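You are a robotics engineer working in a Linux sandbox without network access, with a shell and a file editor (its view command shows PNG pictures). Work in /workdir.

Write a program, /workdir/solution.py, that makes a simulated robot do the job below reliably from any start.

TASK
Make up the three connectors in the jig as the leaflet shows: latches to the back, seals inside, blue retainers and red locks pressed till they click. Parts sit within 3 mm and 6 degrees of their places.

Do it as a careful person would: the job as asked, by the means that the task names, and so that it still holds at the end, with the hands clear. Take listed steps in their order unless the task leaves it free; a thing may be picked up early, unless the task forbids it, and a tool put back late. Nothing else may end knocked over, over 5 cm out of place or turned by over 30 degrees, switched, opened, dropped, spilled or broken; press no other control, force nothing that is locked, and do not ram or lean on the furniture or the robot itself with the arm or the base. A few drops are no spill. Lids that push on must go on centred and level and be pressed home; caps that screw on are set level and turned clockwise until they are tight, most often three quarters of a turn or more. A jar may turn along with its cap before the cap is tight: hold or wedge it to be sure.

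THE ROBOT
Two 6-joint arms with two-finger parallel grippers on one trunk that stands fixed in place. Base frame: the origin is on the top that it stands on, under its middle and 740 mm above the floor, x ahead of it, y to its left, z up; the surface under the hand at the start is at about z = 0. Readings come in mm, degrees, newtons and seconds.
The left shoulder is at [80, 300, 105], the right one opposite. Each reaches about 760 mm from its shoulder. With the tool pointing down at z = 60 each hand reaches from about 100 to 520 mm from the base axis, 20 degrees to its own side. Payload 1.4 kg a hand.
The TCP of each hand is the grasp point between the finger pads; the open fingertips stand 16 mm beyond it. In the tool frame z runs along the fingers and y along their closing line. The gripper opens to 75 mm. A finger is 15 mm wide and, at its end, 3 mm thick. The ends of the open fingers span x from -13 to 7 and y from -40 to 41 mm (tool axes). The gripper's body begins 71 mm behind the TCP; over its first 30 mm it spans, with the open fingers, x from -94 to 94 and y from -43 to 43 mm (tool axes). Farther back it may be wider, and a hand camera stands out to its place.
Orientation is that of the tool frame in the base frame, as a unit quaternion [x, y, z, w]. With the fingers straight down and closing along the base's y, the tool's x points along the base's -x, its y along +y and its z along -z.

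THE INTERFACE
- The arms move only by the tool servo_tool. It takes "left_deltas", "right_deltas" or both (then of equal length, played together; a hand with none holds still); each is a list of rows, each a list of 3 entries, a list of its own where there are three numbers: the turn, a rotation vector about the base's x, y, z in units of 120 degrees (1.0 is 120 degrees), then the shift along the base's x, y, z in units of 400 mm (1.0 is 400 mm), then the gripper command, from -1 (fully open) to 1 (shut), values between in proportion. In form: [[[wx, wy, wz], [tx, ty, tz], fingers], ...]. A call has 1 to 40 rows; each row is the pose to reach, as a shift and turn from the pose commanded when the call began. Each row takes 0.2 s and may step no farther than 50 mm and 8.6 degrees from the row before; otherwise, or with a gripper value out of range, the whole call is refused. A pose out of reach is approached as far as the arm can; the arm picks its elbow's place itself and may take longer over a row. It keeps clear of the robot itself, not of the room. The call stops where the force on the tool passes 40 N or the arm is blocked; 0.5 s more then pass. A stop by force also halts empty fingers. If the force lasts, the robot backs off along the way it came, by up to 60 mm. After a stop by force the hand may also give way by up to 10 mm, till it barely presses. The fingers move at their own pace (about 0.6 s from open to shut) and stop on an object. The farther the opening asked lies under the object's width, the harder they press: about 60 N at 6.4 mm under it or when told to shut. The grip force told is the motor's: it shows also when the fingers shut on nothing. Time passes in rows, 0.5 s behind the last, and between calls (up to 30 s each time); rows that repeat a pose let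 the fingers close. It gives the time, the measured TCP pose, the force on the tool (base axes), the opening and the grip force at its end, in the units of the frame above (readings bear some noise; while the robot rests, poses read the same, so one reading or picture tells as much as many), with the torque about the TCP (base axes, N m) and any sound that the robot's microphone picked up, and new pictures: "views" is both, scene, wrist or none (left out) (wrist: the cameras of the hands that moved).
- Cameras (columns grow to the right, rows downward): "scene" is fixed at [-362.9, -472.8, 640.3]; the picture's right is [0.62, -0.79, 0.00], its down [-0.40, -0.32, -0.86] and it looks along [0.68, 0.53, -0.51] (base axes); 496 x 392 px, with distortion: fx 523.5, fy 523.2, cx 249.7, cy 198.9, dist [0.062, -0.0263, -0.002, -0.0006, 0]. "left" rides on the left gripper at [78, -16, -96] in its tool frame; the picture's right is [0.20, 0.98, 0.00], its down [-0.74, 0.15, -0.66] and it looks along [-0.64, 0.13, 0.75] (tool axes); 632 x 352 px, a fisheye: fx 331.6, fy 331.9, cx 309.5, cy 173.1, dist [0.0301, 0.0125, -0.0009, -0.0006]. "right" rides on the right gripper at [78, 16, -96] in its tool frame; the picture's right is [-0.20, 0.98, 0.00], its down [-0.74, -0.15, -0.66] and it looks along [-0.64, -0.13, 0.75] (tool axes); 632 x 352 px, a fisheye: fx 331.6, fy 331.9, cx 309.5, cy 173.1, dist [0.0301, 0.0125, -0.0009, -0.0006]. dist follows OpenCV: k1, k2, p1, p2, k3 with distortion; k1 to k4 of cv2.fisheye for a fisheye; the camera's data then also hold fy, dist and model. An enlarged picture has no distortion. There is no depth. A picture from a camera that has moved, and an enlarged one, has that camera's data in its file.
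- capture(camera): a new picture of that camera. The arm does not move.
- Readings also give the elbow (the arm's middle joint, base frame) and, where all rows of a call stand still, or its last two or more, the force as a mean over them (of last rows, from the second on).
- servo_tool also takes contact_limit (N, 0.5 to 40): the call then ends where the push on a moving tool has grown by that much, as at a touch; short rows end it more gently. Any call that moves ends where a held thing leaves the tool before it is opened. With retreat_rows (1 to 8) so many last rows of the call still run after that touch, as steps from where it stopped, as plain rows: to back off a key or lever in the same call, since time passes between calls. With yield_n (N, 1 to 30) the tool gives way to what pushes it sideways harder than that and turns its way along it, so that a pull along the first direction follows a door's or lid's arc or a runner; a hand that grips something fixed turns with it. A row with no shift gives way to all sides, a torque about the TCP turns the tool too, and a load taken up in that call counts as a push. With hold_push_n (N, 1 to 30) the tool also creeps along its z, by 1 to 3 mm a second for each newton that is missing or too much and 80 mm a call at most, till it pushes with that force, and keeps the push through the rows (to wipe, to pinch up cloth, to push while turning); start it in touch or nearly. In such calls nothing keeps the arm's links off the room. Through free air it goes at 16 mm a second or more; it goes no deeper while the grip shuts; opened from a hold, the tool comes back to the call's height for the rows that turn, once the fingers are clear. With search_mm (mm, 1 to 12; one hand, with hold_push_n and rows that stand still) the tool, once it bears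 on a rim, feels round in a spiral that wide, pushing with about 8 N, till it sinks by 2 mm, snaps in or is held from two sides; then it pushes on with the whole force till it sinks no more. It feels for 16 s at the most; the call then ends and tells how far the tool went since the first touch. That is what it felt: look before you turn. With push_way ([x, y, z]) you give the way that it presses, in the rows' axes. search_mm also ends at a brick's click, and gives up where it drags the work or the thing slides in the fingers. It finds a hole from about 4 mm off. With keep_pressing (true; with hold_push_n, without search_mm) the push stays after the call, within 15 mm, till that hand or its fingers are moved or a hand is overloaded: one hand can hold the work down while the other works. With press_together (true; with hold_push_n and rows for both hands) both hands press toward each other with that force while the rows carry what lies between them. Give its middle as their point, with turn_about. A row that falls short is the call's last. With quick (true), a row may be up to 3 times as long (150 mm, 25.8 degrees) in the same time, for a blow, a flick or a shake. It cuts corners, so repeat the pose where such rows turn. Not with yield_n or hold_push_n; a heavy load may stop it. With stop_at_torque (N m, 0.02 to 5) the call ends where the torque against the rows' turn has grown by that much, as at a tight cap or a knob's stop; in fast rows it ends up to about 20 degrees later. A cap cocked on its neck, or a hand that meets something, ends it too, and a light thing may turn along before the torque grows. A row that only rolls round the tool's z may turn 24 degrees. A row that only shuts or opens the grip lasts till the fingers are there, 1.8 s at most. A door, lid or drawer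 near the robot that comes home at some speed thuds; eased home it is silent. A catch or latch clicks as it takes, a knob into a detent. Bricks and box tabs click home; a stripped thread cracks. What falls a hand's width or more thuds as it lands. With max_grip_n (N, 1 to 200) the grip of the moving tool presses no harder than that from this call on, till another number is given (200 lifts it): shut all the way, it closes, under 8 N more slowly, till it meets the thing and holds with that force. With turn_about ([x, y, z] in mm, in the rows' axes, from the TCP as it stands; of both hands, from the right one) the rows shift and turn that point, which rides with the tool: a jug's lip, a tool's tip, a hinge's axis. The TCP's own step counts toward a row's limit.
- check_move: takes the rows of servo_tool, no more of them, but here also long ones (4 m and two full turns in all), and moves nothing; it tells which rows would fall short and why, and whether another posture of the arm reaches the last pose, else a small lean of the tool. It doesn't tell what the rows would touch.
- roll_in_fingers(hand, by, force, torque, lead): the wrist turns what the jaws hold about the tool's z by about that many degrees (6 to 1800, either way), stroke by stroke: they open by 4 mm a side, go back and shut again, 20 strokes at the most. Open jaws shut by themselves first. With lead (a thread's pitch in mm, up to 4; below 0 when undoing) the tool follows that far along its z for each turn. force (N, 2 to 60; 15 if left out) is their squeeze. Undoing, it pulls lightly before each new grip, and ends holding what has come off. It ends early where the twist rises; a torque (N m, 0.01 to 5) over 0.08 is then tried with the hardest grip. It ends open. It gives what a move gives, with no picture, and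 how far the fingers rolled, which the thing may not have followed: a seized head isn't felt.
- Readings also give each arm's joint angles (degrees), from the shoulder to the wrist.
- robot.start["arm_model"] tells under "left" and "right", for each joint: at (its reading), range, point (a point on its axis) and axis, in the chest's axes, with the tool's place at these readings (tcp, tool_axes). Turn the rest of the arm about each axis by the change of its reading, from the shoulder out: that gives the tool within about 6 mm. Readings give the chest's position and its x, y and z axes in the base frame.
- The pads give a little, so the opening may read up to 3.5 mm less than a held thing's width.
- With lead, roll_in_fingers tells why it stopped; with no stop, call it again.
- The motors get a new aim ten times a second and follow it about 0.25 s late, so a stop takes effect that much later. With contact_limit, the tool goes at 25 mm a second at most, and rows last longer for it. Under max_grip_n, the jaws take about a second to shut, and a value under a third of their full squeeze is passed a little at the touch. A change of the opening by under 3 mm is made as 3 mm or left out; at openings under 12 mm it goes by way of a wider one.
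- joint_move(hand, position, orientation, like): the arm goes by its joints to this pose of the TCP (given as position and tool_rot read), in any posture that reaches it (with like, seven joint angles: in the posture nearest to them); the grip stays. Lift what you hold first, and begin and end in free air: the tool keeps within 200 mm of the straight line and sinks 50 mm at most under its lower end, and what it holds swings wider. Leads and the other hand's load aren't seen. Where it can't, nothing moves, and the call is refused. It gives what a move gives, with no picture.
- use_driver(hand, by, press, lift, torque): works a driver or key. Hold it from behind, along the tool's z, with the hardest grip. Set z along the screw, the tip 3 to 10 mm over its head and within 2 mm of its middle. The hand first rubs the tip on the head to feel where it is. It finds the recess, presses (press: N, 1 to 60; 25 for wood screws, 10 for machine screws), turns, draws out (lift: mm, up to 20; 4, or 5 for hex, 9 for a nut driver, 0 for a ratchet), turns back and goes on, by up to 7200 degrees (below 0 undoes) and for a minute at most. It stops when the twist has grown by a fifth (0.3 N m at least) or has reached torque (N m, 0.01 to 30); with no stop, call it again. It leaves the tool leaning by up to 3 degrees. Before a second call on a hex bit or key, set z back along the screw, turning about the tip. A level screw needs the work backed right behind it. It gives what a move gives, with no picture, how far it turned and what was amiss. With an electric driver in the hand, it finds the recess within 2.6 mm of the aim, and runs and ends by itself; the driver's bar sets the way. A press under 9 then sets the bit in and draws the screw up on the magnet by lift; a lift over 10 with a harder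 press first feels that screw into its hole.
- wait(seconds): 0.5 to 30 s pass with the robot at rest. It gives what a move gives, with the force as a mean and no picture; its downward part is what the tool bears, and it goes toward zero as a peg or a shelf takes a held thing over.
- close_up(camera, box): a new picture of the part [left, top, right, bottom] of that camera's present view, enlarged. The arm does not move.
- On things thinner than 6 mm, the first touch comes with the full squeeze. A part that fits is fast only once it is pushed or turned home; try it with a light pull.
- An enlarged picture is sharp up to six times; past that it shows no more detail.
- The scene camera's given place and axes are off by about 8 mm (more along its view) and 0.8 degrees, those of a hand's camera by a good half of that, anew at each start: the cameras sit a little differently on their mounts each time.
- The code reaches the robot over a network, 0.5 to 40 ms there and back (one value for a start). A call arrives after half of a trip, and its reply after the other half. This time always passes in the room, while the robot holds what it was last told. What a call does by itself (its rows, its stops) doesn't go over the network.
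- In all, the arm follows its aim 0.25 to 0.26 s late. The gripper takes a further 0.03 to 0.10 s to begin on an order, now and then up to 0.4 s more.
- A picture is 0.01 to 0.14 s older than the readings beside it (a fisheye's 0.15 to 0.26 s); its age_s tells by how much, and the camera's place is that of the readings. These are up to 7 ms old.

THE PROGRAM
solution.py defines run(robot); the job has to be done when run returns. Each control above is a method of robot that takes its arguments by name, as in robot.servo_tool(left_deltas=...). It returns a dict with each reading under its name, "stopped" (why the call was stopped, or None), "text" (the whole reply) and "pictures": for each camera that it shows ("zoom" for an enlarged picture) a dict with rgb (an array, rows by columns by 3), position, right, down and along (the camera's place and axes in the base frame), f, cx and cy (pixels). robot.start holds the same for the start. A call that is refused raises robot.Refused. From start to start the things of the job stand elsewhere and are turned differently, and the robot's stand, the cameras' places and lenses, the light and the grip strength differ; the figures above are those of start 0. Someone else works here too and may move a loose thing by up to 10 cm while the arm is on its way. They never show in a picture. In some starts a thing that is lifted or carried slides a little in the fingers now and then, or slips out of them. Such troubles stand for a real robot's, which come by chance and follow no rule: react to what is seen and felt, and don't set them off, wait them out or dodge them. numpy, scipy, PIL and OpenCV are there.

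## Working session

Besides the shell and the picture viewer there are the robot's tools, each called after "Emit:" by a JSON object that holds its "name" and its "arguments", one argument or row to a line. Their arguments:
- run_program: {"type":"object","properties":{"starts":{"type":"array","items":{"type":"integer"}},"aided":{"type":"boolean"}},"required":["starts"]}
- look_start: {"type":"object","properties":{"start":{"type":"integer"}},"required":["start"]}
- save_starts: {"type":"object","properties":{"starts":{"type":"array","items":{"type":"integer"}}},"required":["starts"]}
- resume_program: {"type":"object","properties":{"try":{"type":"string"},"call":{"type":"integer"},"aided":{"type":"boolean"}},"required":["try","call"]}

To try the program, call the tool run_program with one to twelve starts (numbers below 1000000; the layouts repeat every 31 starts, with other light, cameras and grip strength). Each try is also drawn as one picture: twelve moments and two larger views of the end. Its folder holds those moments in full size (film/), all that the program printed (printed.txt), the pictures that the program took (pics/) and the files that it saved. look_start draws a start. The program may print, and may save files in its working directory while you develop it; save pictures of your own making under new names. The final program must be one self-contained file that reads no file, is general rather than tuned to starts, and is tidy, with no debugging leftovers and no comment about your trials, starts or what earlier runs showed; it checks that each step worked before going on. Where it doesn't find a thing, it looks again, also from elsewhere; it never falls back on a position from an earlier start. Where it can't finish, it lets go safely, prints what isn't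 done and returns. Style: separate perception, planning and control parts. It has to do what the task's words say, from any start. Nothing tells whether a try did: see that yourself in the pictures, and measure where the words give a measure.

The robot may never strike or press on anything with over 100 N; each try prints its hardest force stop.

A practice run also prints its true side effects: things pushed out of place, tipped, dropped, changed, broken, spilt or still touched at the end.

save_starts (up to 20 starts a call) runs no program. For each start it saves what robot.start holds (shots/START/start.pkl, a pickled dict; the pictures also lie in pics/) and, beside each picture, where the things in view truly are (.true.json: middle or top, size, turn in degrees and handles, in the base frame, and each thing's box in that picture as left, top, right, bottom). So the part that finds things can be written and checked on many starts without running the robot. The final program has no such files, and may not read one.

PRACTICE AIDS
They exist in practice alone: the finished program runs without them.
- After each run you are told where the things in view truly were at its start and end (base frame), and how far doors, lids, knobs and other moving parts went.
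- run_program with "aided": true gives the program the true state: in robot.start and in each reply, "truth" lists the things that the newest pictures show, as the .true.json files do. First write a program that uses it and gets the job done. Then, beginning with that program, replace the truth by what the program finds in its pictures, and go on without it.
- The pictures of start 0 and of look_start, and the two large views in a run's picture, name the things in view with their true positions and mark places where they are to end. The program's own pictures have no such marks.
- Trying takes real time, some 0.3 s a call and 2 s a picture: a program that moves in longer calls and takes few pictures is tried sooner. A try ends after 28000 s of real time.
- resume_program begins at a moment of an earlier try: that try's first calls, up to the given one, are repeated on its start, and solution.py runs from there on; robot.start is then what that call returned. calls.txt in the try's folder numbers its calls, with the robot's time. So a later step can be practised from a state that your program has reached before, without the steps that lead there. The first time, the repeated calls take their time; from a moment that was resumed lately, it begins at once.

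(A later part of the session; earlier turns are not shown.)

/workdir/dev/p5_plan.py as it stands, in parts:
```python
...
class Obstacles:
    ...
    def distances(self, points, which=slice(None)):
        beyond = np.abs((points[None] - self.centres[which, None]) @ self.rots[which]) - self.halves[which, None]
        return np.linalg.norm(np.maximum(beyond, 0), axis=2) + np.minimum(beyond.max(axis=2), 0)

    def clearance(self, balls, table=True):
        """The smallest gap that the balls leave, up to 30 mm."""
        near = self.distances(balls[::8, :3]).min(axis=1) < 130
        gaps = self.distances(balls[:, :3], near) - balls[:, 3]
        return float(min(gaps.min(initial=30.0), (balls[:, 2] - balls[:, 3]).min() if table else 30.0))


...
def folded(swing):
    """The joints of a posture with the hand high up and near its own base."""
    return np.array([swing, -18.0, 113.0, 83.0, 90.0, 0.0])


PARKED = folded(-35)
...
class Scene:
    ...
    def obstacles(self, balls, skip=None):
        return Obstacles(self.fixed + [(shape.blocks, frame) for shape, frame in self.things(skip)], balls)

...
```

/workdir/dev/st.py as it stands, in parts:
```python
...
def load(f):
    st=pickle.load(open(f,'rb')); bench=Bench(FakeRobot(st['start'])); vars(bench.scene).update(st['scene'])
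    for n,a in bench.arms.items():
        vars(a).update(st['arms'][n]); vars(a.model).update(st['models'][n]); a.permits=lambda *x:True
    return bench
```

```bash
cd /workdir/dev; cat p8_job.py
```

```text
class Job:
    """The steps that bring each part from the table to its seat."""
    SQUEEZE = {"housing": 35, "seal": 14, "retainer": 45, "lock": 14}
    ATTEMPTS = 24

    def __init__(self, bench):
        self.bench, self.scene = bench, bench.scene
        self.arm, self.load = None, None        # the arm at work; the part in its hand, with its pose there
        self.offered = {}                       # the parts brought to their seats: by which arm, after how many clicks
        self.fumbles, self.mishaps = 0, 0       # picks that failed in a row; all that went wrong with the present part

    def locate(self, arm, part, radius, leniency):
        """Find a loose part again, close to where it was last seen. While other things hide it, it is taken to be there."""
        scene, frame, shape = self.scene, self.scene.parts[part], shape_of(part)
        view = self.bench.see(arm.zoom(apply(frame, shape.middle), 28 + radius), part)
        if Outline(view, shape, frame).weight.sum() < 10:
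            return frame
        kin = [(part[0], size) for size in range(3) if part[0] == "lock" and (part[0], size) not in scene.seated | {part}]
        for slack in (((8, 8, 2.5), (1.5, 1.5, 8)), ((8, 8, 6), 8))[not lies_flat(shape, frame):]:
            fit, *rivals = (sized(view, track(view, shape_of(other), frame, radius, slack, (-3, 0, 3), (-6, 0, 6)))
                            for other in [part] + kin)
            if convincing(fit, support=9):
                break
        for rival in best(rivals):
            if convincing(rival) and rival.score > fit.score + 0.05:
                scene.enter((part[0], SHAPES[part[0]].index(rival.shape)), rival.frame)
                raise Trouble(f"another one was taken for the {name_of(part)}")
        if not convincing(fit, leniency) and not convincing(fit, support=9):
            del scene.parts[part]
            raise Trouble(f"the {name_of(part)} is no longer where it was")
        scene.parts[part] = fit.frame
        return fit.frame

    def in_hand(self, arm, part, guess, view=None, swings=(0,)):
        """The pose of a held part in the hand's frame. Swings are angles by which it may have turned there."""
        shape = shape_of(part)
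        view = view or arm.zoom(apply(arm.hand @ guess, shape.middle), 34)
        frame, blockers = view.frame, view.blockers
        view.frame, view.blockers = arm.model.camera_on_hand, [(fingers_shape(arm.opening), np.eye(4), 0.8)]
        pivot = apply(guess, LOCK_HEAD) if part[0] == "lock" else PINCH
        fit = best(track(view, shape, nudged(guess, spin=angle * Y, about=pivot), 6, ((2, 0.7, 2), (1.5, 6, 1.5)))
                   for angle in swings)[0]
        if not convincing(fit, support=12):
            fit = best([fit] + [track(view, shape, nudged(guess, spin=angle * Y, about=pivot), 10, ((6, 2, 6), (4, 12, 4)), (-4, 0, 4))
                                for angle in range(-60, 61, 12)])[0]
        view.frame, view.blockers = frame, blockers
        if not convincing(fit, 0.2) and not convincing(fit, support=12):
            raise Trouble(f"the {name_of(part)} is not seen in the fingers")
        self.load = part, fit.frame
        return fit.frame

    def come_over(self, arm, part, hand, opening):
        """Bring the hand over a pose at a part, and find the part from there."""
        hover = arm.model.solve(withdrawn(arm.model, hand, LIFT), margin=1)
        if hover is None:
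            raise Trouble(f"the {name_of(part)} is out of reach")
        arm.set_fingers(opening)
        self.bench.travel(arm, hover)
        return self.locate(arm, part, 14, 0.12)

    def drag(self, arm, part, rot, side, shift):
        """Draw a part over the table, with a fingertip pressed on top of it."""
        frame = self.come_over(arm, part, touch_pose(part, self.scene.parts[part], rot, side)[0], WIDEST if side else 30)
        hand, tip = touch_pose(part, frame, rot, side)
        if not side:
            arm.set_fingers(0, 20)
        arm.settle(withdrawn(arm.model, hand, 10), tip, 1.0)
        arm.descend(hand)
        arm.push(hand, tip, -4 * Z)
        del self.scene.parts[part]
        for aim in range(10, int(length(shift)) + 30, 8):
            surplus = max(0, aim - length(shift))
            arm.push(nudged(hand, (aim - surplus) * unit(shift)), tip, -4 * Z + (2 + 0.3 * surplus) * unit(shift))
            moved = (apply(arm.hand, tip) - apply(hand, tip)) * (1, 1, 0)
            if moved @ unit(shift) > length(shift) - 3 or arm.over(hand, tip) < -5:
                break
        arm.push(arm.hand, tip, 2 * Z)
        arm.lift(LIFT)
        arm.set_fingers(50)

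    def pick(self, arm, part, grasp):
        """Take a part from the table and lift it. Returns its pose in the hand."""
        shape, allowance = shape_of(part), np.zeros(3)
        frame = self.come_over(arm, part, self.scene.parts[part] @ grasp.frame, grasp.opening)
        if not np.isfinite(self.bench.access(arm, part).discomfort(frame @ grasp.frame, grasp.opening, tolerance=1.2)):
            raise Trouble(f"there is less room at the {name_of(part)} than it seemed")
        for leniency in (1.0, 1.2, 1.5):
            goal = nudged(frame @ grasp.frame, allowance)
            rise = apply(frame, shape.points)[:, 2].max() - apply(goal, FINGERTIP * Z)[2] + 6
            arm.settle(withdrawn(arm.model, goal, rise), PINCH, 1.2)
            arm.descend(goal)
            if arm.over(goal, PINCH) > 6:
                raise Trouble(f"a finger came down on something at the {name_of(part)}")
            frame = self.locate(arm, part, 6, 0.2)
            miss, closing = apply(arm.hand, PINCH) - apply(frame @ grasp.frame, PINCH), goal[:3, 1]
            room = min(3.0, 0.25 * (grasp.closed.opening - grasp.width))
            limits = (1.5, room, 3.5) if part[0] == "lock" else (2.5, room, 1.6)
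            if (np.abs(np.array([np.cross(closing, Z), closing, Z]) @ miss) < leniency * np.array(limits)).all():
                break
            allowance += 0.5 * (apply(goal, PINCH) - allowance - apply(arm.hand, PINCH))
            arm.lift(rise + 8)
        else:
            raise Trouble(f"the fingers would not settle round the {name_of(part)}")
        held = nudged(inverse(grasp.closed.frame), -(miss @ goal[:3, :3]) * (1, 0, 1))
        arm.relax()
        arm.set_fingers(0, self.SQUEEZE[part[0]])
        if not -5 < arm.opening - grasp.width < 2.5:
            arm.set_fingers(grasp.opening)
            del self.scene.parts[part]
            raise Trouble(f"the fingers did not close on the {name_of(part)}")
        self.load = part, held
        arm.lift(LIFT)
        return self.in_hand(arm, part, held)

    def carry(self, arm, part, held, places, height):
        """Carry a part to a height over the place that the arm reaches best. Returns the index of that place."""
        access = self.bench.access(arm, part)
        costs = [access.discomfort(nudged(place @ inverse(held), 10 * Z), arm.opening, height - 10) + 0.5 * index
                 for index, place in enumerate(places)]
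        if not np.isfinite(min(costs)):
            raise Trouble(f"the {name_of(part)} can't be brought there as it is held")
        index = int(np.argmin(costs))
        joints = arm.model.solve(nudged(places[index] @ inverse(held), height * Z), margin=1)
        self.bench.travel(arm, joints, part, apply(held, shape_of(part).points), floor=20)
        return index

    def let_go(self, arm):
        self.load = None
        arm.set_fingers(arm.opening + 12)
        arm.lift(38)

    def set_down(self, arm, part, held, place):
        self.carry(arm, part, held, [place], LIFT)
        with suppress(Trouble):
            held = self.in_hand(arm, part, held)
        arm.slide(nudged(clear_of_table(place, inverse(held)) @ inverse(held), -1.0 * Z), pace=0.2)
        self.scene.parts[part] = resting(shape_of(part), levelled(place[:3, :3]), apply(arm.hand @ held, shape_of(part).middle))
        self.let_go(arm)

    def turn_lock(self, arm, part, held):
        """Swing a lock between the fingers, against the edge of the jig's plate, till it points along them."""
        for _ in range(4):
            angle = lock_angle(held)
            if angle < 10:
                return held
            plan = plan_swing(self.scene, part, held, self.bench.access(arm, part), arm.opening)
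            if plan is None:
                break
            edge, tilt = plan
            outset = swing_pose(edge, held, tilt, 4)
            self.carry(arm, part, held, [outset @ held], 24)
            arm.settle(nudged(outset, 10 * Z), held[:3, 3], 1.5)
            arm.descend(outset)
            arm.set_fingers(0, 4)
            arm.slide(swing_pose(edge, held, tilt), pace=0.15)
            force, back = 2.2, edge[:3, 1]
            while angle > 4 and force < 9:
                stride = min(5, angle - 2)
                aim = angle - stride
                arm.push(swing_pose(edge, swung(held, aim), min(tilt, aim)), held[:3, 3], -force * back)
                hand = inverse(edge) @ arm.hand
                angle = min(range(-20, int(angle) + 1), key=lambda guess: abs((hand @ swung(held, guess))[1, 3] - 1.75))
                self.note("swing", force, angle, (hand @ swung(held, angle))[:3, 3])
                force = max(0.5, force + 0.11 * (angle - aim))
            arm.slide(nudged(arm.hand, 6 * back), pace=0.2)
            arm.set_fingers(0, 25)
            arm.lift(22)
            held = self.in_hand(arm, part, swung(held, max(angle, 0)), swings=(0, -10, 10, 20))
        raise Trouble(f"the {name_of(part)} would not swing in the fingers")

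    def sight_seat(self, arm, part, held):
        """Measure a held part and its seat in one picture. Returns both."""
        shape, frame = self.scene.receiver(part)
        middle = (apply(arm.hand @ held, shape_of(part).middle) + self.scene.seat(part)[:3, 3]) / 2
        view = arm.zoom(middle, 45)
        held = self.in_hand(arm, part, held, view)
        view.blockers += [(shape_of(part), arm.hand @ held, 0.6)]
        return held, self.find_receiver(view, part) @ seat_in_receiver(part)

    def find_receiver(self, view, part):
        shape, frame = self.scene.receiver(part)
        own = shape, LEAFLET, shape_of(("housing", part[1])), shape_of(("retainer", part[1]))
        view.blockers += [(other, place, 0.4) for other, place in self.scene.things(part) if other not in own]
        fit = track(view, shape, frame, 5, (1.5, 0.4 if shape is JIG else 1.0))
        if fit.score < 0.6:
            raise Trouble(f"the seat of the {name_of(part)} is not seen")
        return fit.frame

    def insert(self, arm, part, held):
        """Line a held part up over its seat, put it in as far as the fingers allow, and let go."""
        kind, depth, clicks = part[0], DEPTHS[part[0]], self.bench.clicks
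        if entry(part, held) < 3.2:
            raise Trouble(f"the {name_of(part)} sits too deep between the fingers")
        self.offered[part] = arm, clicks
        twin = twins(part)[self.carry(arm, part, held, [nudged(self.scene.seat(part), depth * Z) @ twin for twin in twins(part)], 24)]
        arm.failures.append(nudged(self.scene.seat(part) @ twin @ inverse(held), 19 * Z))
        held, seat = self.sight_seat(arm, part, held)
        for offset in ((0, 0), (1.3, 0), (-1.3, 0), (0, 1.3), (0, -1.3)):
            for _ in range(3):
                arm.settle(nudged(seat @ twin @ inverse(held), (depth + 7) * Z), held[:3, 3], 0.6)
                held, seat = self.sight_seat(arm, part, held)
                shift, spin = difference(seat @ twin, arm.hand @ held)
                if length(shift[:2]) < 0.9 and length(spin) < 2.0:
                    break
            goal, point, spare = seat @ twin @ inverse(held), held[:3, 3], depth - entry(part, held)
            goal = nudged(goal, spare * Z + goal[:3, :2] @ offset)
            arm.descend(goal)
            if arm.over(goal, point) > 0.8:
                arm.push(goal, point, -4 * Z)
            if arm.over(goal, point) < np.clip(entry(part, held) - 1.8, 1.2, 3):
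                break
            arm.lift(16)
            held, seat = self.sight_seat(arm, part, held)
        else:
            raise Trouble(f"the {name_of(part)} does not go into its seat")
        arm.failures.pop()
        self.scene.parts[part], self.load = nudged(self.scene.seat(part), spare * Z), None
        if kind == "retainer":
            self.press(arm, goal, point, 26)
        elif kind == "housing" and arm.over(goal, point) > 1.5:
            self.press(arm, goal, point, 14)
        if kind != "retainer" and self.bench.clicks == clicks:
            arm.push(nudged(goal, max(0, arm.over(goal, point)) * Z), point, (0 if kind == "seal" else 1.5) * Z)
        self.let_go(arm)

    def press(self, arm, hand, point, most):
        """Press down harder and harder, till a click is heard."""
        clicks = arm.clicks
        for force in range(6, most + 1, 4):
            arm.push(hand, point, -force * Z)
            self.note("press", force, apply(arm.hand, point) - apply(hand, point))
            if arm.clicks > clicks:
                break
        arm.push(arm.hand, point, 0 * Z)

    def measure_gap(self, arm, part):
        """How far a part stands over its seat, measured against what takes it. One that is cocked has to be well in."""
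        shape, seat = shape_of(part), self.scene.seat(part)
        view = arm.zoom(apply(seat, shape.middle), 40)
        view.blockers += [(shape, seat, 0.6), (shape, self.scene.parts.get(part, seat), 0.6)]
        receiver = self.find_receiver(view, part)
        view.blockers = view.blockers[:1] + view.blockers[3:] + [(self.scene.receiver(part)[0], receiver, -0.2)]
        seat = receiver @ seat_in_receiver(part)
        level = [nudged(seat, gap * Z) for gap in np.arange(0, DEPTHS[part[0]] + 1)]
        fit = best(refine([view], shape, start, (6, 3, 3), ((0.3, 0.3, 5), 1.0)) for start in level)[0]
        self.note("gap", fit.score, fit.support)
        if fit.score < 0.65:
            fit = best(refine([view], shape, nudged(start, spin=tilt * start[:3, 0], about=apply(start, shape.middle)),
                              (10, 6, 3, 3), ((1, 1, 5), (8, 5, 2))) for start in level[::2] for tilt in (-16, 0, 16))[0]
            self.note("cocked", fit)
            if not convincing(fit, 0.05) or fit.frame[2, 2] < 0.985 and apply(inverse(seat) @ fit.frame, shape.points)[:, 2].max() > 20:
                raise Trouble(f"the {name_of(part)} is not seen in its seat")
        self.scene.parts[part] = self.scene.seat(part) @ inverse(seat) @ fit.frame
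        return (apply(fit.frame, shape.middle) - apply(seat, shape.middle))[2]

    def gap_to_seat(self, arm, part):
        """The gap under a part, seen from where the hand is or else from elsewhere; infinite if it isn't there."""
        for attempt in range(3):
            if not attempt or self.bench.look_at(arm, apply(self.scene.seat(part), shape_of(part).middle)):
                with suppress(Trouble):
                    return self.measure_gap(arm, part)
        return np.inf

    def press_with_tips(self, arm, part):
        """Push a part home with the ends of the shut fingers; a cocked one on its high side."""
        seat = self.scene.seat(part)
        top = apply(seat, shape_of(part).high * Z) - 9 * self.scene.parts.get(part, seat)[:3, 2] * (1, 1, 0)
        tip = np.array([-1.0 if part[0] == "seal" else 1.3, 0, 16])
        access = self.bench.access(arm, part)
        rots = [turn(Z, heading(seat[:3, 0]) + yaw) @ DOWN for yaw in ((0, 180) if part[0] == "seal" else (0, 90, 180, 270))]
        goal = min((pose(top - rot @ tip, rot) for rot in rots),
                   key=lambda hand: access.discomfort(nudged(hand, 12 * Z), 0) + 0.05 * length(difference(hand, arm.hand)[1]))
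        arm.set_fingers(0, 20)
        self.bench.travel(arm, arm.reach(nudged(goal, 34 * Z), arm.model.solve(goal)))
        arm.settle(nudged(goal, 18 * Z), tip)
        arm.descend(goal)
        self.press(arm, goal, tip, 14 if part[0] == "seal" else 34)
        arm.lift(36)
        arm.set_fingers(50)

    def note(self, *words):
        pass

    def choose(self, planner, part):
        """Plan with the arms that are calibrated; failing that, or after several mishaps, with both."""
        accesses = {name: self.bench.access(arm, part) for name, arm in self.bench.arms.items()}
        ready = {name: access for name, access in accesses.items() if self.bench.arms[name].calibrated or self.mishaps > 2}
        return planner(self.scene, part, ready) or (planner(self.scene, part, accesses) if ready != accesses else None)

    def fetch(self, part):
        """Put a part into its seat, or else move it to where it can be taken better."""
        if part not in self.scene.parts and self.arm:
            self.bench.inspect(self.arm, [part[0]], 300, True, [])
        self.bench.survey([part])
        if part not in self.scene.parts:
            raise Trouble(f"the {name_of(part)} was not found")
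        plan = self.choose(plan_fetch, part)
        drag = self.choose(plan_drag, part) if plan is None or self.fumbles >= 2 else None
        self.note("plan", plan and (plan[0], self.scene.parts[part] @ plan[1].frame, plan[1].opening, plan[2]), drag)
        if plan is None and drag is None:
            del self.scene.parts[part]
            raise Trouble(f"there is no way to fetch the {name_of(part)}")
        arm = self.arm = self.bench.arms[(drag or plan)[0]]
        self.bench.enlist(arm)
        if drag:
            self.fumbles = 0
            arm.failures.append(touch_pose(part, self.scene.parts[part], *drag[1:3])[0])
            return self.drag(arm, part, *drag[1:])
        _, grasp, place = plan
        self.fumbles += 1
        arm.failures.append(self.scene.parts[part] @ grasp.frame)
        held = self.pick(arm, part, grasp)
        self.fumbles = 0
        arm.failures.pop()
        if place is not None:
            self.set_down(arm, part, held, place)
        else:
            self.insert(arm, part, self.turn_lock(arm, part, held) if part[0] == "lock" else held)

    def make_fast(self, part):
        """Press a part that was brought to its seat till it is home. Tells whether it is in its seat at all."""
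        (arm, clicks), seat = self.offered[part], self.scene.seat(part)
        if length(self.scene.parts.get(part, seat)[:3, 3] - seat[:3, 3]) > 30:
            return False
        self.arm = arm
        self.bench.enlist(arm)
        for attempt in range(4):
            gap, clicked = self.gap_to_seat(arm, part), self.bench.clicks > clicks
            if gap > DEPTHS[part[0]] - 1 and not clicked:
                self.scene.parts.pop(part, None)
                return False
            if clicked and (gap < 1.5 or attempt) if part[0] in ("retainer", "lock") else gap < 1.3:
                self.scene.parts[part] = seat
                self.scene.seated.add(part)
                return True
            self.press_with_tips(arm, part)
        raise Trouble(f"the {name_of(part)} does not go home")

    def clear_hand(self, arm, lean):
        """Get the hand up into free air, and put down what it still holds."""
        if self.load is None and arm.grip == 1 and arm.opening > 6:
            arm.set_fingers(arm.opening + 12)
        if apply(arm.hand, PINCH)[2] < 90:
            arm.lift(30, lean)
        if self.load is not None:
            part, held = self.load
            self.scene.parts.pop(part, None)
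            arm.set_fingers(0, self.SQUEEZE[part[0]])
            if arm.opening > 6:
                plan = plan_parking(self.scene, part, held, arm.hand, self.bench.access(arm, part), arm.opening)
                if plan is None:
                    raise Trouble(f"there is no free place for the {name_of(part)}")
                self.set_down(arm, part, held, *plan)
            self.load = None
        arm.set_fingers(50)

    def recover(self):
        """After a mishap: leave the arm at work empty and in free air."""
        for lean in (0, 0.3, 0.8) if self.arm else ():
            try:
                return self.clear_hand(self.arm, lean)
            except Trouble as trouble:
                self.note("TROUBLE in recover", trouble)
        if self.arm:
            self.load = None
            with suppress(Trouble):
                self.arm.set_fingers(60)

    def install(self, part):
        """Bring a part to its seat and make it fast, beginning anew after any mishap."""
        last, self.mishaps = "it does not stay in its seat", 0
        for arm in self.bench.arms.values():
            arm.failures.clear()
        for _ in range(self.ATTEMPTS):
            try:
                if part in self.offered and self.make_fast(part):
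                    return
                self.fetch(part)
            except Trouble as trouble:
                self.note("TROUBLE", trouble)
                last, self.mishaps = trouble, self.mishaps + 1
                self.recover()
        raise Trouble(f"the {name_of(part)} could not be fitted: {last}")


STEPS = ([("housing", size) for size in (2, 1, 0)] + [(kind, 2) for kind in ("seal", "retainer", "lock")]
         + list(product(("seal", "retainer", "lock"), (1, 0))))


def run(robot):
    bench = Bench(robot)
    job = Job(bench)
    try:
        bench.prepare()
        bench.survey(STEPS, 2)
        for part in STEPS:
            job.install(part)
    except Trouble as trouble:
        print(f"Stopped: {trouble}.")
    for arm in bench.arms.values():
        with suppress(Trouble):
            bench.park(arm)
    undone = [name_of(part) for part in STEPS if part not in bench.scene.seated]
    print("Not fitted: " + ", ".join(undone) + "." if undone else "All three connectors are made up.")
```

```bash
cd /workdir/dev; cat st.py lib.py ed.py d_log.py rep.py rs.sh d_res.py; sed -n 1,60p sc1.py
```

```text
from lib import *
class FakeRobot:
    class Refused(Exception): pass
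    def __init__(s,start): s.start=start
def load(f):
    st=pickle.load(open(f,'rb')); bench=Bench(FakeRobot(st['start'])); vars(bench.scene).update(st['scene'])
    for n,a in bench.arms.items():
        vars(a).update(st['arms'][n]); vars(a.model).update(st['models'][n]); a.permits=lambda *x:True
    return bench
from tools import *
import os
PARTS=[l.strip() for l in open('/workdir/dev/order.txt') if l.strip()]
for f in PARTS: exec(compile(open('/workdir/dev/%s.py'%f).read(),f,'exec'))
def sub(p,old,new,cnt=1):
    p='/workdir/dev/'+p+'.py'; s=open(p).read(); assert old in s,(p,old); open(p,'w').write(s.replace(old,new) if cnt==0 else s.replace(old,new,cnt))
def between(p,a,b,new):
    p='/workdir/dev/'+p+'.py'; s=open(p).read(); i=s.index(a); j=s.index(b,i) if b else len(s); open(p,'w').write(s[:i]+new+s[j:])
def append(p,new):
    open('/workdir/dev/'+p+'.py','a').write(new)


# ---- dev harness
import time, pickle, traceback, os, functools
np.set_printoptions(precision=2, suppress=True, linewidth=220)
_LOG=open('log.txt','w'); _S=dict(n=0,t=0,depth=0,ov=0,truth={},pics=0)
os.makedirs('ov',exist_ok=True)
def log(*a):
    print('%4d %6.1f'%(_S['n'],_S['t']),' '*_S['depth'],*a,file=_LOG); _LOG.flush()
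def _fmt(x):
    if isinstance(x,np.ndarray) and x.shape==(4,4):
        r=x[:3,:3]; return '<%s yaw%.1f z%s>'%(x[:3,3].round(1),heading(r[:,0]),r[:,2])
    if isinstance(x,Fit): return 'Fit(%.2f/%.0f %s)'%(x.score,x.support,_fmt(x.frame))
    if isinstance(x,(tuple,list)): return '('+', '.join(_fmt(y) for y in x[:6])+')'
    if isinstance(x,(float,np.floating)): return '%.2f'%x
    if isinstance(x,(str,int,np.ndarray,np.integer,bool)) or x is None: return str(x)
    if isinstance(x,Arm): return x.name
    return type(x).__name__
class Proxy:
    def __init__(s,r): s.r=r; s.start=r.start; s.Refused=r.Refused
    def __getattr__(s,name):
        f=getattr(s.r,name)
        def g(**k):
            try: r=f(**k)
            except s.r.Refused as e:
                _S['n']+=1; log('REFUSED',name,e); raise
            _S['n']+=1; _S['t']=r.get('time_s',_S['t']); _S['last']=r
            if r.get('pictures'): _S['pics']+=1
            for t in r.get('truth',[]) or []: _S['truth'][t['name']]=t
            extra=[l for l in r['text'].split('\n') if l and 'allow a turn' not in l and not l.startswith(('left_','right_','time_s','chest','Picture','picture','hardest press','stops so'))]
            if name in('servo_tool','joint_move') and (extra or r['stopped']): log('  !',name,r['stopped'],extra,[k for k in r if not k.startswith(('left_','right_','time_s','chest')) and 'allow a turn' not in k and k not in('text','stopped','pictures','truth')])
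            return r
        return g
def _wrap(cls,name,after=None):
    f=getattr(cls,name)
    @functools.wraps(f)
    def g(self,*a,**k):
        if cls is Arm:
            r=f(self,*a,**k); after(self,name,*a); return r
        if name in('in_hand','sight_seat','find_receiver','locate'):
            r=f(self,*a,**k)
            if name in('in_hand','locate'): log('<',name,_fmt(r),_truth(a[1]),'hand z',a[0].hand[:3,2])
            return r
        log('>',name,*[_fmt(x) for x in a if not isinstance(x,(View,Grasp))]); _S['depth']+=1
        try: r=f(self,*a,**k)
        finally: _S['depth']-=1
        if r is not None and name not in('swing',): log('<',name,_fmt(r))
        if after: after(self,*a)
        return r
    setattr(cls,name,g)
_TN={'housing':'connector housing','seal':'wire seal','retainer':'retainer','lock':'latch lock'}
def _truth(part):
    t=_S['truth'].get(SIZES[part[1]]+' '+_TN[part[0]]); return None if t is None else (t['centre'],t.get('yaw'),t.get('tilt'))
def _tr(self,arm,part,*a): log('   truth',_truth(part),_truth(('housing',part[1])) if part[0]!='housing' else '')
def _name(shape):
    return next((k+str(i) for k,v in dict(SHAPES,capped=CAPPED).items() for i,s in enumerate(v) if s is shape),'jig')
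def _ov(view,fit,tag):
    im=view.rgb[:,:,::-1].astype(np.uint8).copy(); o=Outline(view,fit.shape,fit.frame,9.0)
    for p,r in zip(o.pixels,o.rim): cv2.circle(im,tuple(np.round(p*8).astype(int)),9,(255,0,255) if r else (0,255,255),-1,cv2.LINE_AA,3)
    _S['ov']+=1; cv2.putText(im,'%d c%d %s %s %.2f'%(_S['ov'],_S['n'],tag,_name(fit.shape),fit.score),(3,22),0,0.7,(0,255,255),2)
    cv2.imwrite('ov/%03d.jpg'%_S['ov'],im,[cv2.IMWRITE_JPEG_QUALITY,80]); log('  ov%d'%_S['ov'],tag,_name(fit.shape),_fmt(fit))
def _wrapf(name):
    f=globals()[name]
    def g(view,*a,**k):
        r=f(view,*a,**k); _ov(view,r,name); return r
    globals()[name]=g
for _n in ('track','identify'): _wrapf(_n)
for _n in [n for n in vars(Job) if callable(getattr(Job,n)) and n not in('__init__','note')]: _wrap(Job,_n,_tr if _n in('gap_to_seat','pick') else None)
for _n in ('prepare','calibrate','survey','find_fingers'): _wrap(Bench,_n)
def _armstate(self,name,hand=None,*a):
    r=self.reply; n=self.name
    log('  =',name,*( [x.round(2) for x in difference(self.hand,hand)] if isinstance(hand,np.ndarray) else []),'P',apply(self.hand,PINCH).round(1),'F',r.get(n+'_mean force',r[n+'_ft_force']),'w',self.opening,r[n+'_finger_force'])
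for _n in ('settle','push','slide','descend','set_fingers','lift','relax'): _wrap(Arm,_n,_armstate)
Job.note=lambda self,*a: log('#',*[_fmt(x) if not isinstance(x,Exception) else str(x) for x in a])
def _snapshot(job):
    b=job.bench; st=dict(n=_S['n'],scene={k:v for k,v in vars(b.scene).items()},arms={n:{k:v for k,v in vars(a).items() if k not in('robot','reply','lens','model','chain')} for n,a in b.arms.items()},
        models={n:{k:v for k,v in vars(a.model).items() if k!='chain'} for n,a in b.arms.items()},start=_S['start'])
    pickle.dump(st,open('state_%d.pkl'%_S['n'],'wb')); log('STATE',_S['n'])
_install=Job.install
def _inst(self,part):
    _snapshot(self); return _install(self,part)
Job.install=_inst
_run=run
if 'RESUME' in globals():
    def _run(robot):
        st=pickle.load(open(RESUME[0],'rb')); _S['now']=robot.start; robot.start=_S['start']=st['start']; _S['n']=st['n']
        bench=Bench(robot); vars(bench.scene).update(st['scene'])
        for n,a in bench.arms.items():
            vars(a).update(st['arms'][n]); vars(a.model).update(st['models'][n])
        job=Job(bench)
        if 'experiment' in globals(): return experiment(job)
        for part in [p for p in STEPS if p not in bench.scene.seated][:RESUME[1]]: job.install(part)
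def run(robot):
    t=time.time(); c=time.process_time(); _S['start']=robot.start
    try: _run(Proxy(robot))
    except Exception: log(traceback.format_exc()); print(traceback.format_exc().strip().split('\n')[-1][:150])
    import resource; log('END real %.0f cpu %.0f pics %d rss %d'%(time.time()-t,time.process_time()-c,_S['pics'],resource.getrusage(0).ru_maxrss/1024))
import sys,glob,re
for d in sorted(glob.glob('/workdir/runs/%s_start*'%sys.argv[1]),key=lambda d:int(d.split('start')[1])):
    try: L=open(d+'/log.txt').read().split('\n')
    except Exception: print(d,'no log'); continue
    done=sum('> install' in l for l in L)
    end=[l for l in L if 'END real' in l]
    print('==',d.split('/')[-1],'installs',done,end[0].strip() if end else 'RUNNING '+L[-2][:12], 'EXC' if any('Traceback' in l for l in L) else '')
    cur=''
    for l in L:
        if '> install' in l: cur=l.split('install')[1]
        if 'TROUBLE' in l or 'REFUSED' in l or (l.startswith(('Trouble','Type','Value','Key','Index','Attr','Name','solution')) ): print('   ',cur,re.sub(' +',' ',l)[:170])
#!/bin/bash
# rs.sh run_folder call count
echo "RESUME=('/workdir/runs/$1/state_$2.pkl',$3)" > /workdir/dev/d_res.py; /workdir/dev/mk.sh d_res d_log
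RESUME=('/workdir/runs/033_start36/state_820.pkl',1)
from lib import *
import re, collections
am,cp,ca,out=pickle.load(open('/workdir/runs/036_start4/probes.pkl','rb'))
start={'arm_model':am,'chest position':cp,'chest axes':ca}
chains={n:Chain(start,n) for n in ('left','right')}
def parse():
    S=[]; cnt=collections.Counter()
    for o in out:
        t=o['text']; ch=chains[o['arm']]; n=o['rows']
        m=re.search(r"fall short: rows? ([\d, to and]+) \(row (\d+): (.*?); short by ([\d.]+) mm and ([\d.]+) deg",t)
        grp=(o['arm'],'stand' if length(o['centre'])<1 else 'foot')
        a,b=ch.forward(o['path'][0]),ch.forward(o['path'][-1]); way=unit(a[:3,3]-b[:3,3])
        if 'fall short' not in t:
            cnt[grp,'free']+=1; S.append(dict(o,grp=grp,hit=False,joints=o['path'][-1],way=way,tool=b)); continue
        if not m or int(m[2])!=n: cnt[grp,'early']+=1; continue
        cnt[grp,m[3]]+=1
        if 'body' not in m[3] and 'other' not in m[3] and 'itself' not in m[3]: continue
        s=float(m[4]); tool=nudged(b,s*way); k=int(np.clip(len(o['path'])-1-s/10,0,len(o['path'])-1)); j=ch.solve(tool,o['path'][k])
        if j is not None: S.append(dict(o,grp=grp,hit=True,joints=j,way=way,tool=tool,why=m[3],short=s,deg=float(m[5])))
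    return S,cnt
if __name__=='__main__':
    S,cnt=parse()
    for k in sorted(cnt): print(k,cnt[k])
    print(chains['left'].points, chains['left'].axes.round(2), chains['left'].home, chains['left'].limits,WRIST)
    print(collections.Counter(s['deg'] for s in S if s['hit']).most_common(6))
    print([o['text'][:250] for o in out if 'rows' in o['text'][:40]][:3])
    print(sorted({o['opening'] for o in out}))
```

```bash
cd /workdir/dev; cat p0_head.py p1_shape.py
```

```text
"""Make up the three connectors in the jig as the leaflet shows.

The file has four parts: geometry (the shapes of the things), perception (finding those shapes in
pictures), planning (kinematics, grasps and clearances) and control (the arms and the job's steps).
Lengths are in mm, angles in degrees; poses are 4 x 4 matrices.
"""
from contextlib import suppress
from functools import lru_cache
from itertools import combinations, permutations, product

import cv2
import numpy as np
from scipy.optimize import least_squares
from scipy.spatial import ConvexHull
from scipy.spatial.transform import Rotation

X, Y, Z = np.eye(3)
DOWN = np.diag([-1.0, 1.0, -1.0])           # the hand with its fingers down and its camera toward the robot
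FINGERTIP = np.array([7.0, 0.0, 16.0])      # the corner of the fingers' ends that the camera sees
TIP_CORNERS = np.array([[7.0, 0.0, 16.0], [-4.0, 0.0, 16.0]])
PINCH = np.array([0.0, 0.0, 13.0])          # where small parts are held
WIDEST = 74.0                               # the fingers' widest opening
WRIST = np.array([-42.0, 0.0, -165.0])


def turn(axis, degrees):
    return Rotation.from_rotvec(np.asarray(axis, float) * degrees, degrees=True).as_matrix()


def rotvec(rot):
    return Rotation.from_matrix(rot).as_rotvec(degrees=True)


def pose(position=(0, 0, 0), rot=np.eye(3)):
    out = np.eye(4)
    out[:3, :3], out[:3, 3] = rot, position
    return out


def inverse(frame):
    return pose(-frame[:3, :3].T @ frame[:3, 3], frame[:3, :3].T)


def apply(frame, points):
    return np.asarray(points, float) @ frame[:3, :3].T + frame[:3, 3]


def nudged(frame, shift=(0, 0, 0), spin=(0, 0, 0), about=None):
    """The pose turned by a rotation vector about a point (its origin by default), then shifted."""
    about = frame[:3, 3] if about is None else about
    rot = turn(spin, 1.0)
    return pose(rot @ (frame[:3, 3] - about) + about + shift, rot @ frame[:3, :3])


def difference(goal, frame):
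    """The shift and the rotation vector that take frame to goal."""
    return goal[:3, 3] - frame[:3, 3], rotvec(goal[:3, :3] @ frame[:3, :3].T)


def length(vector):
    return float(np.linalg.norm(vector))


def unit(vectors):
    return vectors / (np.linalg.norm(vectors, axis=-1, keepdims=True) + 1e-12)


def heading(vector):
    return float(np.degrees(np.arctan2(vector[1], vector[0])))


def wrap(degrees, period=360.0):
    return (degrees + period / 2) % period - period / 2


def upward(rot):
    """Which of a thing's own six directions points most nearly up."""
    axis = np.abs(rot[2, :3]).argmax()
    return np.eye(3)[axis] * np.sign(rot[2, axis])


def levelled(rot):
    """The rotation, turned by as little as will make one of its axes point straight up."""
    up = rot @ upward(rot)
    return turn(unit(np.cross(up, Z)), np.degrees(np.arccos(min(1.0, up[2])))) @ rot


# ======================================================================================== geometry

class Shape:
    """A thing's edges, to be matched in pictures, and its convex solids, which hide edges."""

    def __init__(self, colour):
        self.colour = colour
        self.rows, self.solids, self.corners = [], [], []

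    def edge(self, a, b, face1, face2, radius=0.0, weight=1.0, outline=True, soft=False):
        self.rows.append(np.r_[a, b, face1, face2, radius, weight, outline, soft or radius > 0.35])

    def solid(self, corners):
        self.corners.append(np.asarray(corners, float))
        self.solids.append(np.unique(ConvexHull(corners).equations.round(5), axis=0))

    def slab(self, low, high):
        self.solid([[x, y, z] for x in (low[0], high[0]) for y in (low[1], high[1]) for z in (low[2], high[2])])

    def box(self, middle, size, radius=0.0, skip=(), solid=True, weight=1.0, outline=True):
        """A box with rounded edges, less the edges of the faces in skip, given as (axis, sign)."""
        middle, half = np.asarray(middle, float), np.asarray(size, float) / 2
        axes = np.eye(3)
        for i in range(3):
            j, k = (i + 1) % 3, (i + 2) % 3
            for sj in (-1, 1):
                for sk in (-1, 1):
                    if (j, sj) not in skip and (k, sk) not in skip:
                        centre = middle + sj * (half[j] - radius) * axes[j] + sk * (half[k] - radius) * axes[k]
                        reach = (half[i] - radius) * axes[i]
                        self.edge(centre - reach, centre + reach, sj * axes[j], sk * axes[k], radius, weight, outline)
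        if solid:
            self.slab(middle - half + 0.3 * radius, middle + half - 0.3 * radius)

    def loft(self, sections):
        """A convex block through rectangles, each given as (width, depth, height), from the bottom up."""
        signs = np.array([[1, 1], [-1, 1], [-1, -1], [1, -1]])
        rings = np.array([np.c_[signs * (w / 2, d / 2), np.full(4, h)] for w, d, h in sections])
        faces = unit(np.cross(np.roll(rings, -1, axis=1)[:-1] - rings[:-1], rings[1:] - rings[:-1]))
        faces = np.concatenate([np.tile(-Z, (1, 4, 1)), faces, np.tile(Z, (1, 4, 1))])
        for level, ring in enumerate(rings):
            for i in range(4):
                self.edge(ring[i], ring[(i + 1) % 4], faces[level, i], faces[level + 1, i], 0.0, soft=True)
                if level:
                    self.edge(rings[level - 1, i], ring[i], faces[level, i - 1], faces[level, i], 0.0, soft=True)
        self.solid(rings.reshape(-1, 3))

    def socket(self, y, outer, inner, bottom, floor, top, chamfer, x=0.0, skip=()):
        """A box that is open at the top, with a chamfered mouth."""
        middle = np.array([x, y, 0.0])
        self.box((x, y, (bottom + top) / 2), (*outer, top - bottom), 0.2, skip, solid=False)
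        if floor > bottom:
            self.slab((x - outer[0] / 2, y - outer[1] / 2, bottom), (x + outer[0] / 2, y + outer[1] / 2, floor))
        for i, out, side in ((0, X, Y), (0, -X, Y), (1, Y, X), (1, -Y, X)):
            gap, span = inner[i] / 2, inner[1 - i] / 2
            slope = unit(Z - out)
            for offset, height, faces, weight in ((chamfer, top, (Z, slope), 0.5), (0, top - chamfer, (slope, -out), 1.0)):
                centre = middle + out * (gap + offset) + Z * height
                self.edge(centre - side * span, centre + side * span, *faces, weight=weight, outline=False)
            section = ((gap, floor), (gap, top - chamfer), (gap + chamfer, top), (outer[i] / 2, top), (outer[i] / 2, floor))
            self.solid([middle + out * r + Z * h + side * s * outer[1 - i] / 2 for r, h in section for s in (-1, 1)])

    def holes(self, columns, pitch, radius, height):
        """The two rows of dark wire holes on a face that looks up."""
        angles = np.linspace(0, 2 * np.pi, 9)
        ring = radius * 1.05 * np.c_[np.cos(angles), np.sin(angles), 0 * angles]
        for column in np.arange(columns) - (columns - 1) / 2:
            for row in (-0.5, 0.5):
                points = ring + (column * pitch[0], row * pitch[1], height)
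                    self.edge(a, b, Z, Z, weight=0.6, outline=False)

    def finish(self):
        rows = np.array(self.rows).reshape(-1, 16)
        self.a, self.b, self.face1, self.face2 = (rows[:, i:i + 3] for i in (0, 3, 6, 9))
        self.radius, self.weight, self.outline, self.soft = rows[:, 12], rows[:, 13], rows[:, 14] > 0, rows[:, 15] > 0
        most = max(len(planes) for planes in self.solids)
        self.planes = np.array([np.resize(planes, (most, 4)) for planes in self.solids])
        self.points = np.vstack(self.corners)
        self.low, self.high = self.points.min(axis=0), self.points.max(axis=0)
        self.middle = (self.low + self.high) / 2
        self.blocks = np.array([(corners.min(axis=0), corners.max(axis=0)) for corners in self.corners])
        return self

    def hides(self, points, eye, margin=-0.12):
        """Which of the points lie behind a solid, grown by the margin, as seen from the eye."""
        normals = self.planes[:, :, :3].reshape(-1, 3)
        shape = (len(points), *self.planes.shape[:2])
        height = (points @ normals.T + self.planes[:, :, 3].ravel() - margin).reshape(shape)
        rate = ((eye - points) @ normals.T).reshape(shape)
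        cut = -height / np.where(np.abs(rate) < 1e-9, 1e-9, rate)
        enter = np.where(rate <= -1e-9, cut, 0.0).max(axis=2)
        leave = np.where(rate > -1e-9, cut, 1.0).min(axis=2)
        return (np.maximum(enter, 0) < np.minimum(leave, 1)).any(axis=1)

    def on_edges(self, index, share, eye):
        """Points on edges, their outward normals, and whether the edge shows and is a contour."""
        points = self.a[index] + (self.b - self.a)[index] * share[:, None]
        tangent, sight = unit(self.b - self.a)[index], unit(eye - points)
        face1, face2 = self.face1[index], self.face2[index]
        lit1, lit2 = (face1 * sight).sum(axis=1), (face2 * sight).sum(axis=1)
        contour = (lit1 > 0) != (lit2 > 0)
        across = unit(np.cross(tangent, sight))
        across *= np.sign((across * (face1 + face2)).sum(axis=1, keepdims=True) + 1e-9)
        normal = np.where(contour[:, None], across, unit(face1 + face2))
        shows = np.maximum(lit1, lit2) > 0.05
        return points + normal * self.radius[index, None], tangent, across, shows, contour

    def samples(self, spacing):
        counts = np.maximum(1, np.round(np.linalg.norm(self.b - self.a, axis=1) / spacing)).astype(int)
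        return np.repeat(np.arange(len(counts)), counts), np.concatenate([(np.arange(n) + 0.5) / n for n in counts])
```

```bash
cd /workdir/dev; cat > ck1.py <<'EOF'
from st import *
import time
b=load('/workdir/runs/033_start36/state_820.pkl')
for n,a in b.arms.items():
    print(n,'mirror',a.chain.mirror,'cam',a.model.given_mount[:3,3].round(1),'base',a.model.base)
    cl=b.clearance(a)
    for j in [PARKED,folded(0),folded(100),folded(-80),np.r_[0,12,72,83,90,0],np.r_[0,60,60,60,90,0],np.r_[60,80,40,60,90,0]]:
        balls=a.model.balls(j,75); ob=b.obstacles(a)
        d=ob.distances(balls[-12:,:3]).min(axis=0)-46
        print('  ',j,cl(j).round(1),d.round(0), balls[-12:-9,:3].round(0).tolist())
EOF
python ck1.py; cat sc9.py | head -60
```

```text
left mirror 1.0 cam [ 78.3 -16.2 -96.3] base [ 60.  299.9  64. ]
   [-35. -18. 113.  83.  90.   0.] [-18.1 121.9  96.8] [108.  45. -18. 172. 178. 186. 195. 213. 225. 198. 154. 143.] [[9.0, 274.0, 293.0], [25.0, 286.0, 231.0], [42.0, 298.0, 168.0]]
   [  0. -18. 113.  83.  90.   0.] [-18.1 121.9  96.8] [109.  45. -18. 174. 178. 186. 196. 214. 241. 211. 158. 147.] [[1.0, 298.0, 293.0], [21.0, 299.0, 231.0], [42.0, 299.0, 168.0]]
   [100. -18. 113.  83.  90.   0.] [-18.1 121.9  93.6] [107.  45. -18. 171. 178. 186. 163. 119.  77.  20.  40.  39.] [[51.0, 340.0, 293.0], [47.0, 320.0, 231.0], [42.0, 299.0, 168.0]]
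   [-80. -18. 113.  83.  90.   0.] [-18.1 121.9  96.8] [107.  45. -18. 171. 178. 186. 198. 198. 149. 101. 136. 137.] [[36.0, 257.0, 293.0], [39.0, 277.0, 231.0], [42.0, 298.0, 168.0]]
   [ 0 12 72 83 90  0] [ 30.  123.6 253.9] [113.  48. -16. 178. 203. 235. 272. 312. 283. 202. 203. 194.] [[103.0, 298.0, 299.0], [90.0, 299.0, 234.0], [76.0, 299.0, 170.0]]
   [ 0 60 60 60 90  0] [-90.7 -90.7 418.4] [102.  36. -27. 143. 137. 133.  85.  36. -13. -11. -24. -18.] [[234.0, 299.0, 204.0], [176.0, 299.0, 171.0], [119.0, 299.0, 138.0]]
   [60 80 40 60 90  0] [-175.7 -175.7  383.5] [ 91.  50. -11.  79.  58.  60.  79.  96. 120. 134. 108. 110.] [[150.0, 113.0, 140.0], [117.0, 169.0, 128.0], [84.0, 225.0, 117.0]]
right mirror -1.0 cam [ 78.8  16.5 -96.4] base [  60.  -300.1   64. ]
   [-35. -18. 113.  83.  90.   0.] [-18.3 121.7  96.9] [107.  44. -18. 170. 178. 185. 196. 216. 244. 211. 158. 146.] [[26.0, -276.0, 293.0], [43.0, -288.0, 230.0], [60.0, -300.0, 168.0]]
   [  0. -18. 113.  83.  90.   0.] [-18.3 121.7  96.9] [107.  44. -18. 171. 178. 185. 198. 219. 248. 217. 164. 152.] [[19.0, -300.0, 293.0], [39.0, -300.0, 230.0], [60.0, -300.0, 168.0]]
   [100. -18. 113.  83.  90.   0.] [-18.3 121.7  94.2] [107.  44. -18. 171. 178. 185. 169. 126.  87.  37.  55.  55.] [[67.0, -341.0, 293.0], [64.0, -321.0, 230.0], [60.0, -301.0, 168.0]]
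   [-80. -18. 113.  83.  90.   0.] [-18.3 121.7  96.9] [107.  44. -18. 171. 178. 185. 198. 219. 247. 215. 162. 150.] [[53.0, -260.0, 293.0], [56.0, -280.0, 230.0], [60.0, -300.0, 168.0]]
   [ 0 12 72 83 90  0] [ 30.  123.5 253.9] [114.  48. -17. 180. 208. 242. 281. 322. 290. 234. 265. 261.] [[121.0, -300.0, 299.0], [107.0, -300.0, 234.0], [94.0, -300.0, 169.0]]
   [ 0 60 60 60 90  0] [-89.8 -89.8 418.4] [118.  53.  -9. 184. 224. 226. 204. 159. 111.  71. 111. 113.] [[251.0, -300.0, 204.0], [194.0, -300.0, 171.0], [137.0, -300.0, 138.0]]
   [60 80 40 60 90  0] [-176.  -176.   381.8] [106.  55.  -9. 108.  63.  25.   2.  -3. -16. -14. -14.  -0.] [[167.0, -114.0, 139.0], [135.0, -170.0, 128.0], [102.0, -226.0, 116.0]]
from sc1 import *
from sc3 import frames
S,_=parse(); ALL=S
S=[s for s in S if s.get('why','body').endswith('body')]
def setup(S):
    global hit,op,T,N,ar,CY
    hit=np.array([s['hit'] for s in S]); op=np.array([s['opening'] for s in S]); N=len(S); ar=np.arange(N); CY=np.array([1. if s['arm']=='left' else -1. for s in S])
    F=np.array([frames(chains['left'],s['joints'] if s['arm']=='left' else s['other'])+[np.eye(4)] for s in S]); T=np.linalg.inv(F)@np.array([s['tool'] for s in S])[:,None]
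setup(S)
SEG=[(1,(7,2,13),(6,6,-11),0),(1,(5,5,-11),(3,22,-59),3),(1,(-4,2,13),(-25,6,-11),0),(1,(-25,6,-11),(-75,23,-62),3),
     (1,(-2,16,-67),(-88,15,-60),10),(1+3,(-4,32,-76),(-80,31,-80),9),(0,(-2,-30,-73),(-2,30,-73),8),
     (0,(-11,-8,-108),(76,-9,-124),8),(0,(79,-17,-104),(87,-18,-113),13),(0,(-43,0,-100),(-44,0,-174),27)]
mode=np.array([s[0] for s in SEG]); seg0=np.array([np.r_[s[1],s[2],s[3]] for s in SEG],float)
BODY=[(0,(24,-82,46),(24,82,46),22),(0,(0,-94,46),(0,94,46),23),(0,(-22,-84,46),(-22,84,46),23),(1,(6,0,73),(26,0,104),44),(2,(3,-23,1),(3,23,1),30),(2,(16,0,38),(12,0,250),35),
      (3,(0,0,0),(0,0,76),38),(3,(8,0,71),(-113,0,462),22),(3,(36,-25,36),(36,25,36),19),(3,(20,30,34),(-20,30,34),22)]
fr=np.array([b[0] for b in BODY]); box0=np.array([np.r_[b[1],b[2],b[3]] for b in BODY],float)
inst=[(i,1,int(m==1)) for i,m in enumerate(mode)]+[(i,-1,-int(m==1)) for i,m in enumerate(mode) if m]
ts=np.linspace(0,1,7)
I=np.repeat([x[0] for x in inst],len(ts)); MI=np.repeat([x[1] for x in inst],len(ts)); MV=np.repeat([x[2] for x in inst],len(ts)); TT=np.tile(ts,len(inst))
def pts(seg,k,o,cy):
    p=seg[I[k],:3]+(seg[I[k],3:6]-seg[I[k],:3])*TT[k][...,None]; p=np.broadcast_to(p,np.broadcast_shapes(p.shape,np.shape(o)+(1,))).copy()
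    p[...,1]=(p[...,1]*MI[k]+MV[k]*o/2)*cy; return p,seg[I[k],6]
def capd(q,b):
    a,d=b[...,:3],b[...,3:6]-b[...,:3]; t=np.clip(((q-a)*d).sum(-1)/((d*d).sum(-1)+1e-6),0,1); return np.linalg.norm(q-a-t[...,None]*d,axis=-1)-b[...,6]
def allgaps(seg,box):
    P,R=pts(seg,np.arange(len(I))[None],op[:,None],CY[:,None])
    Q=[P@T[:,i,:3,:3].transpose(0,2,1)+T[:,i,None,:3,3] for i in range(4)]
    return np.stack([capd(Q[f],b)-R for b,f in zip(box,fr)],-1)
def pair(seg,box,k,b):
    p,r=pts(seg,k,op,CY); t=T[ar,fr[b]]; q=np.einsum('nab,nb->na',t[:,:3,:3],p)+t[:,:3,3]; return capd(q,box[b])-r
def split(v): return v[:seg0.size].reshape(-1,7),v[seg0.size:].reshape(-1,7)
v0=np.r_[seg0.ravel(),box0.ravel()]; v=v0.copy()
sig=np.r_[np.where(np.arange(len(seg0))[:,None]<4,1.0,6.0).repeat(7,1).ravel(),np.full(box0.size,12.)]
def report(v):
  G=allgaps(*split(v)).reshape(N,-1); a=G.argmin(1); k,b=a//len(fr),a%len(fr); g=G.min(1); seg,box=split(v)
  print(np.percentile(g[hit],[1,5,25,50,75,95,99]).round(1))
  for i,s in enumerate(seg): m=hit&(I[k]==i); print(i,mode[i],s.round(0),m.sum(),np.percentile(g[m],[5,50,95]).round(1) if m.any() else '')
  for i,s in enumerate(box): m=hit&(b==i); print('cap',i,fr[i],s.round(0),m.sum(),np.percentile(g[m],[5,50,95]).round(1) if m.any() else '')
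  return g,k,b
if __name__=='__main__':
  for it in range(90):
    G=allgaps(*split(v)).reshape(N,-1); a=G.argmin(1); k,b=a//len(fr),a%len(fr); g=G.min(1)
    f=lambda v: pair(*split(v),k,b)
    J=np.array([(f(v+0.01*e)-g)/0.01 for e in np.eye(len(v))]).T
    sc=max(3,8*0.96**it); w=(hit|(g<0))/(1+(g/sc)**2)
    H=J.T@(w[:,None]*J)+np.diag(1/sig**2*2); step=np.linalg.solve(H+np.diag(np.full(len(v),1.0+it/15)),-J.T@(w*g)-2*(v-v0)/sig**2); v=v+np.clip(step,-1.5,1.5)
  v=v.round(0); g,k,b=report(v); pickle.dump(v,open('/workdir/tmp/sc9.pkl','wb'))
  for i in np.where(hit&(g>8))[0][:40]:
      s=S[i]; print(s['grp'],g[i].round(0),I[k[i]],b[i],s['tool'][:3,3].round(0),s['tool'][:3,2].round(2),s['joints'].round(0),s['opening'])
```

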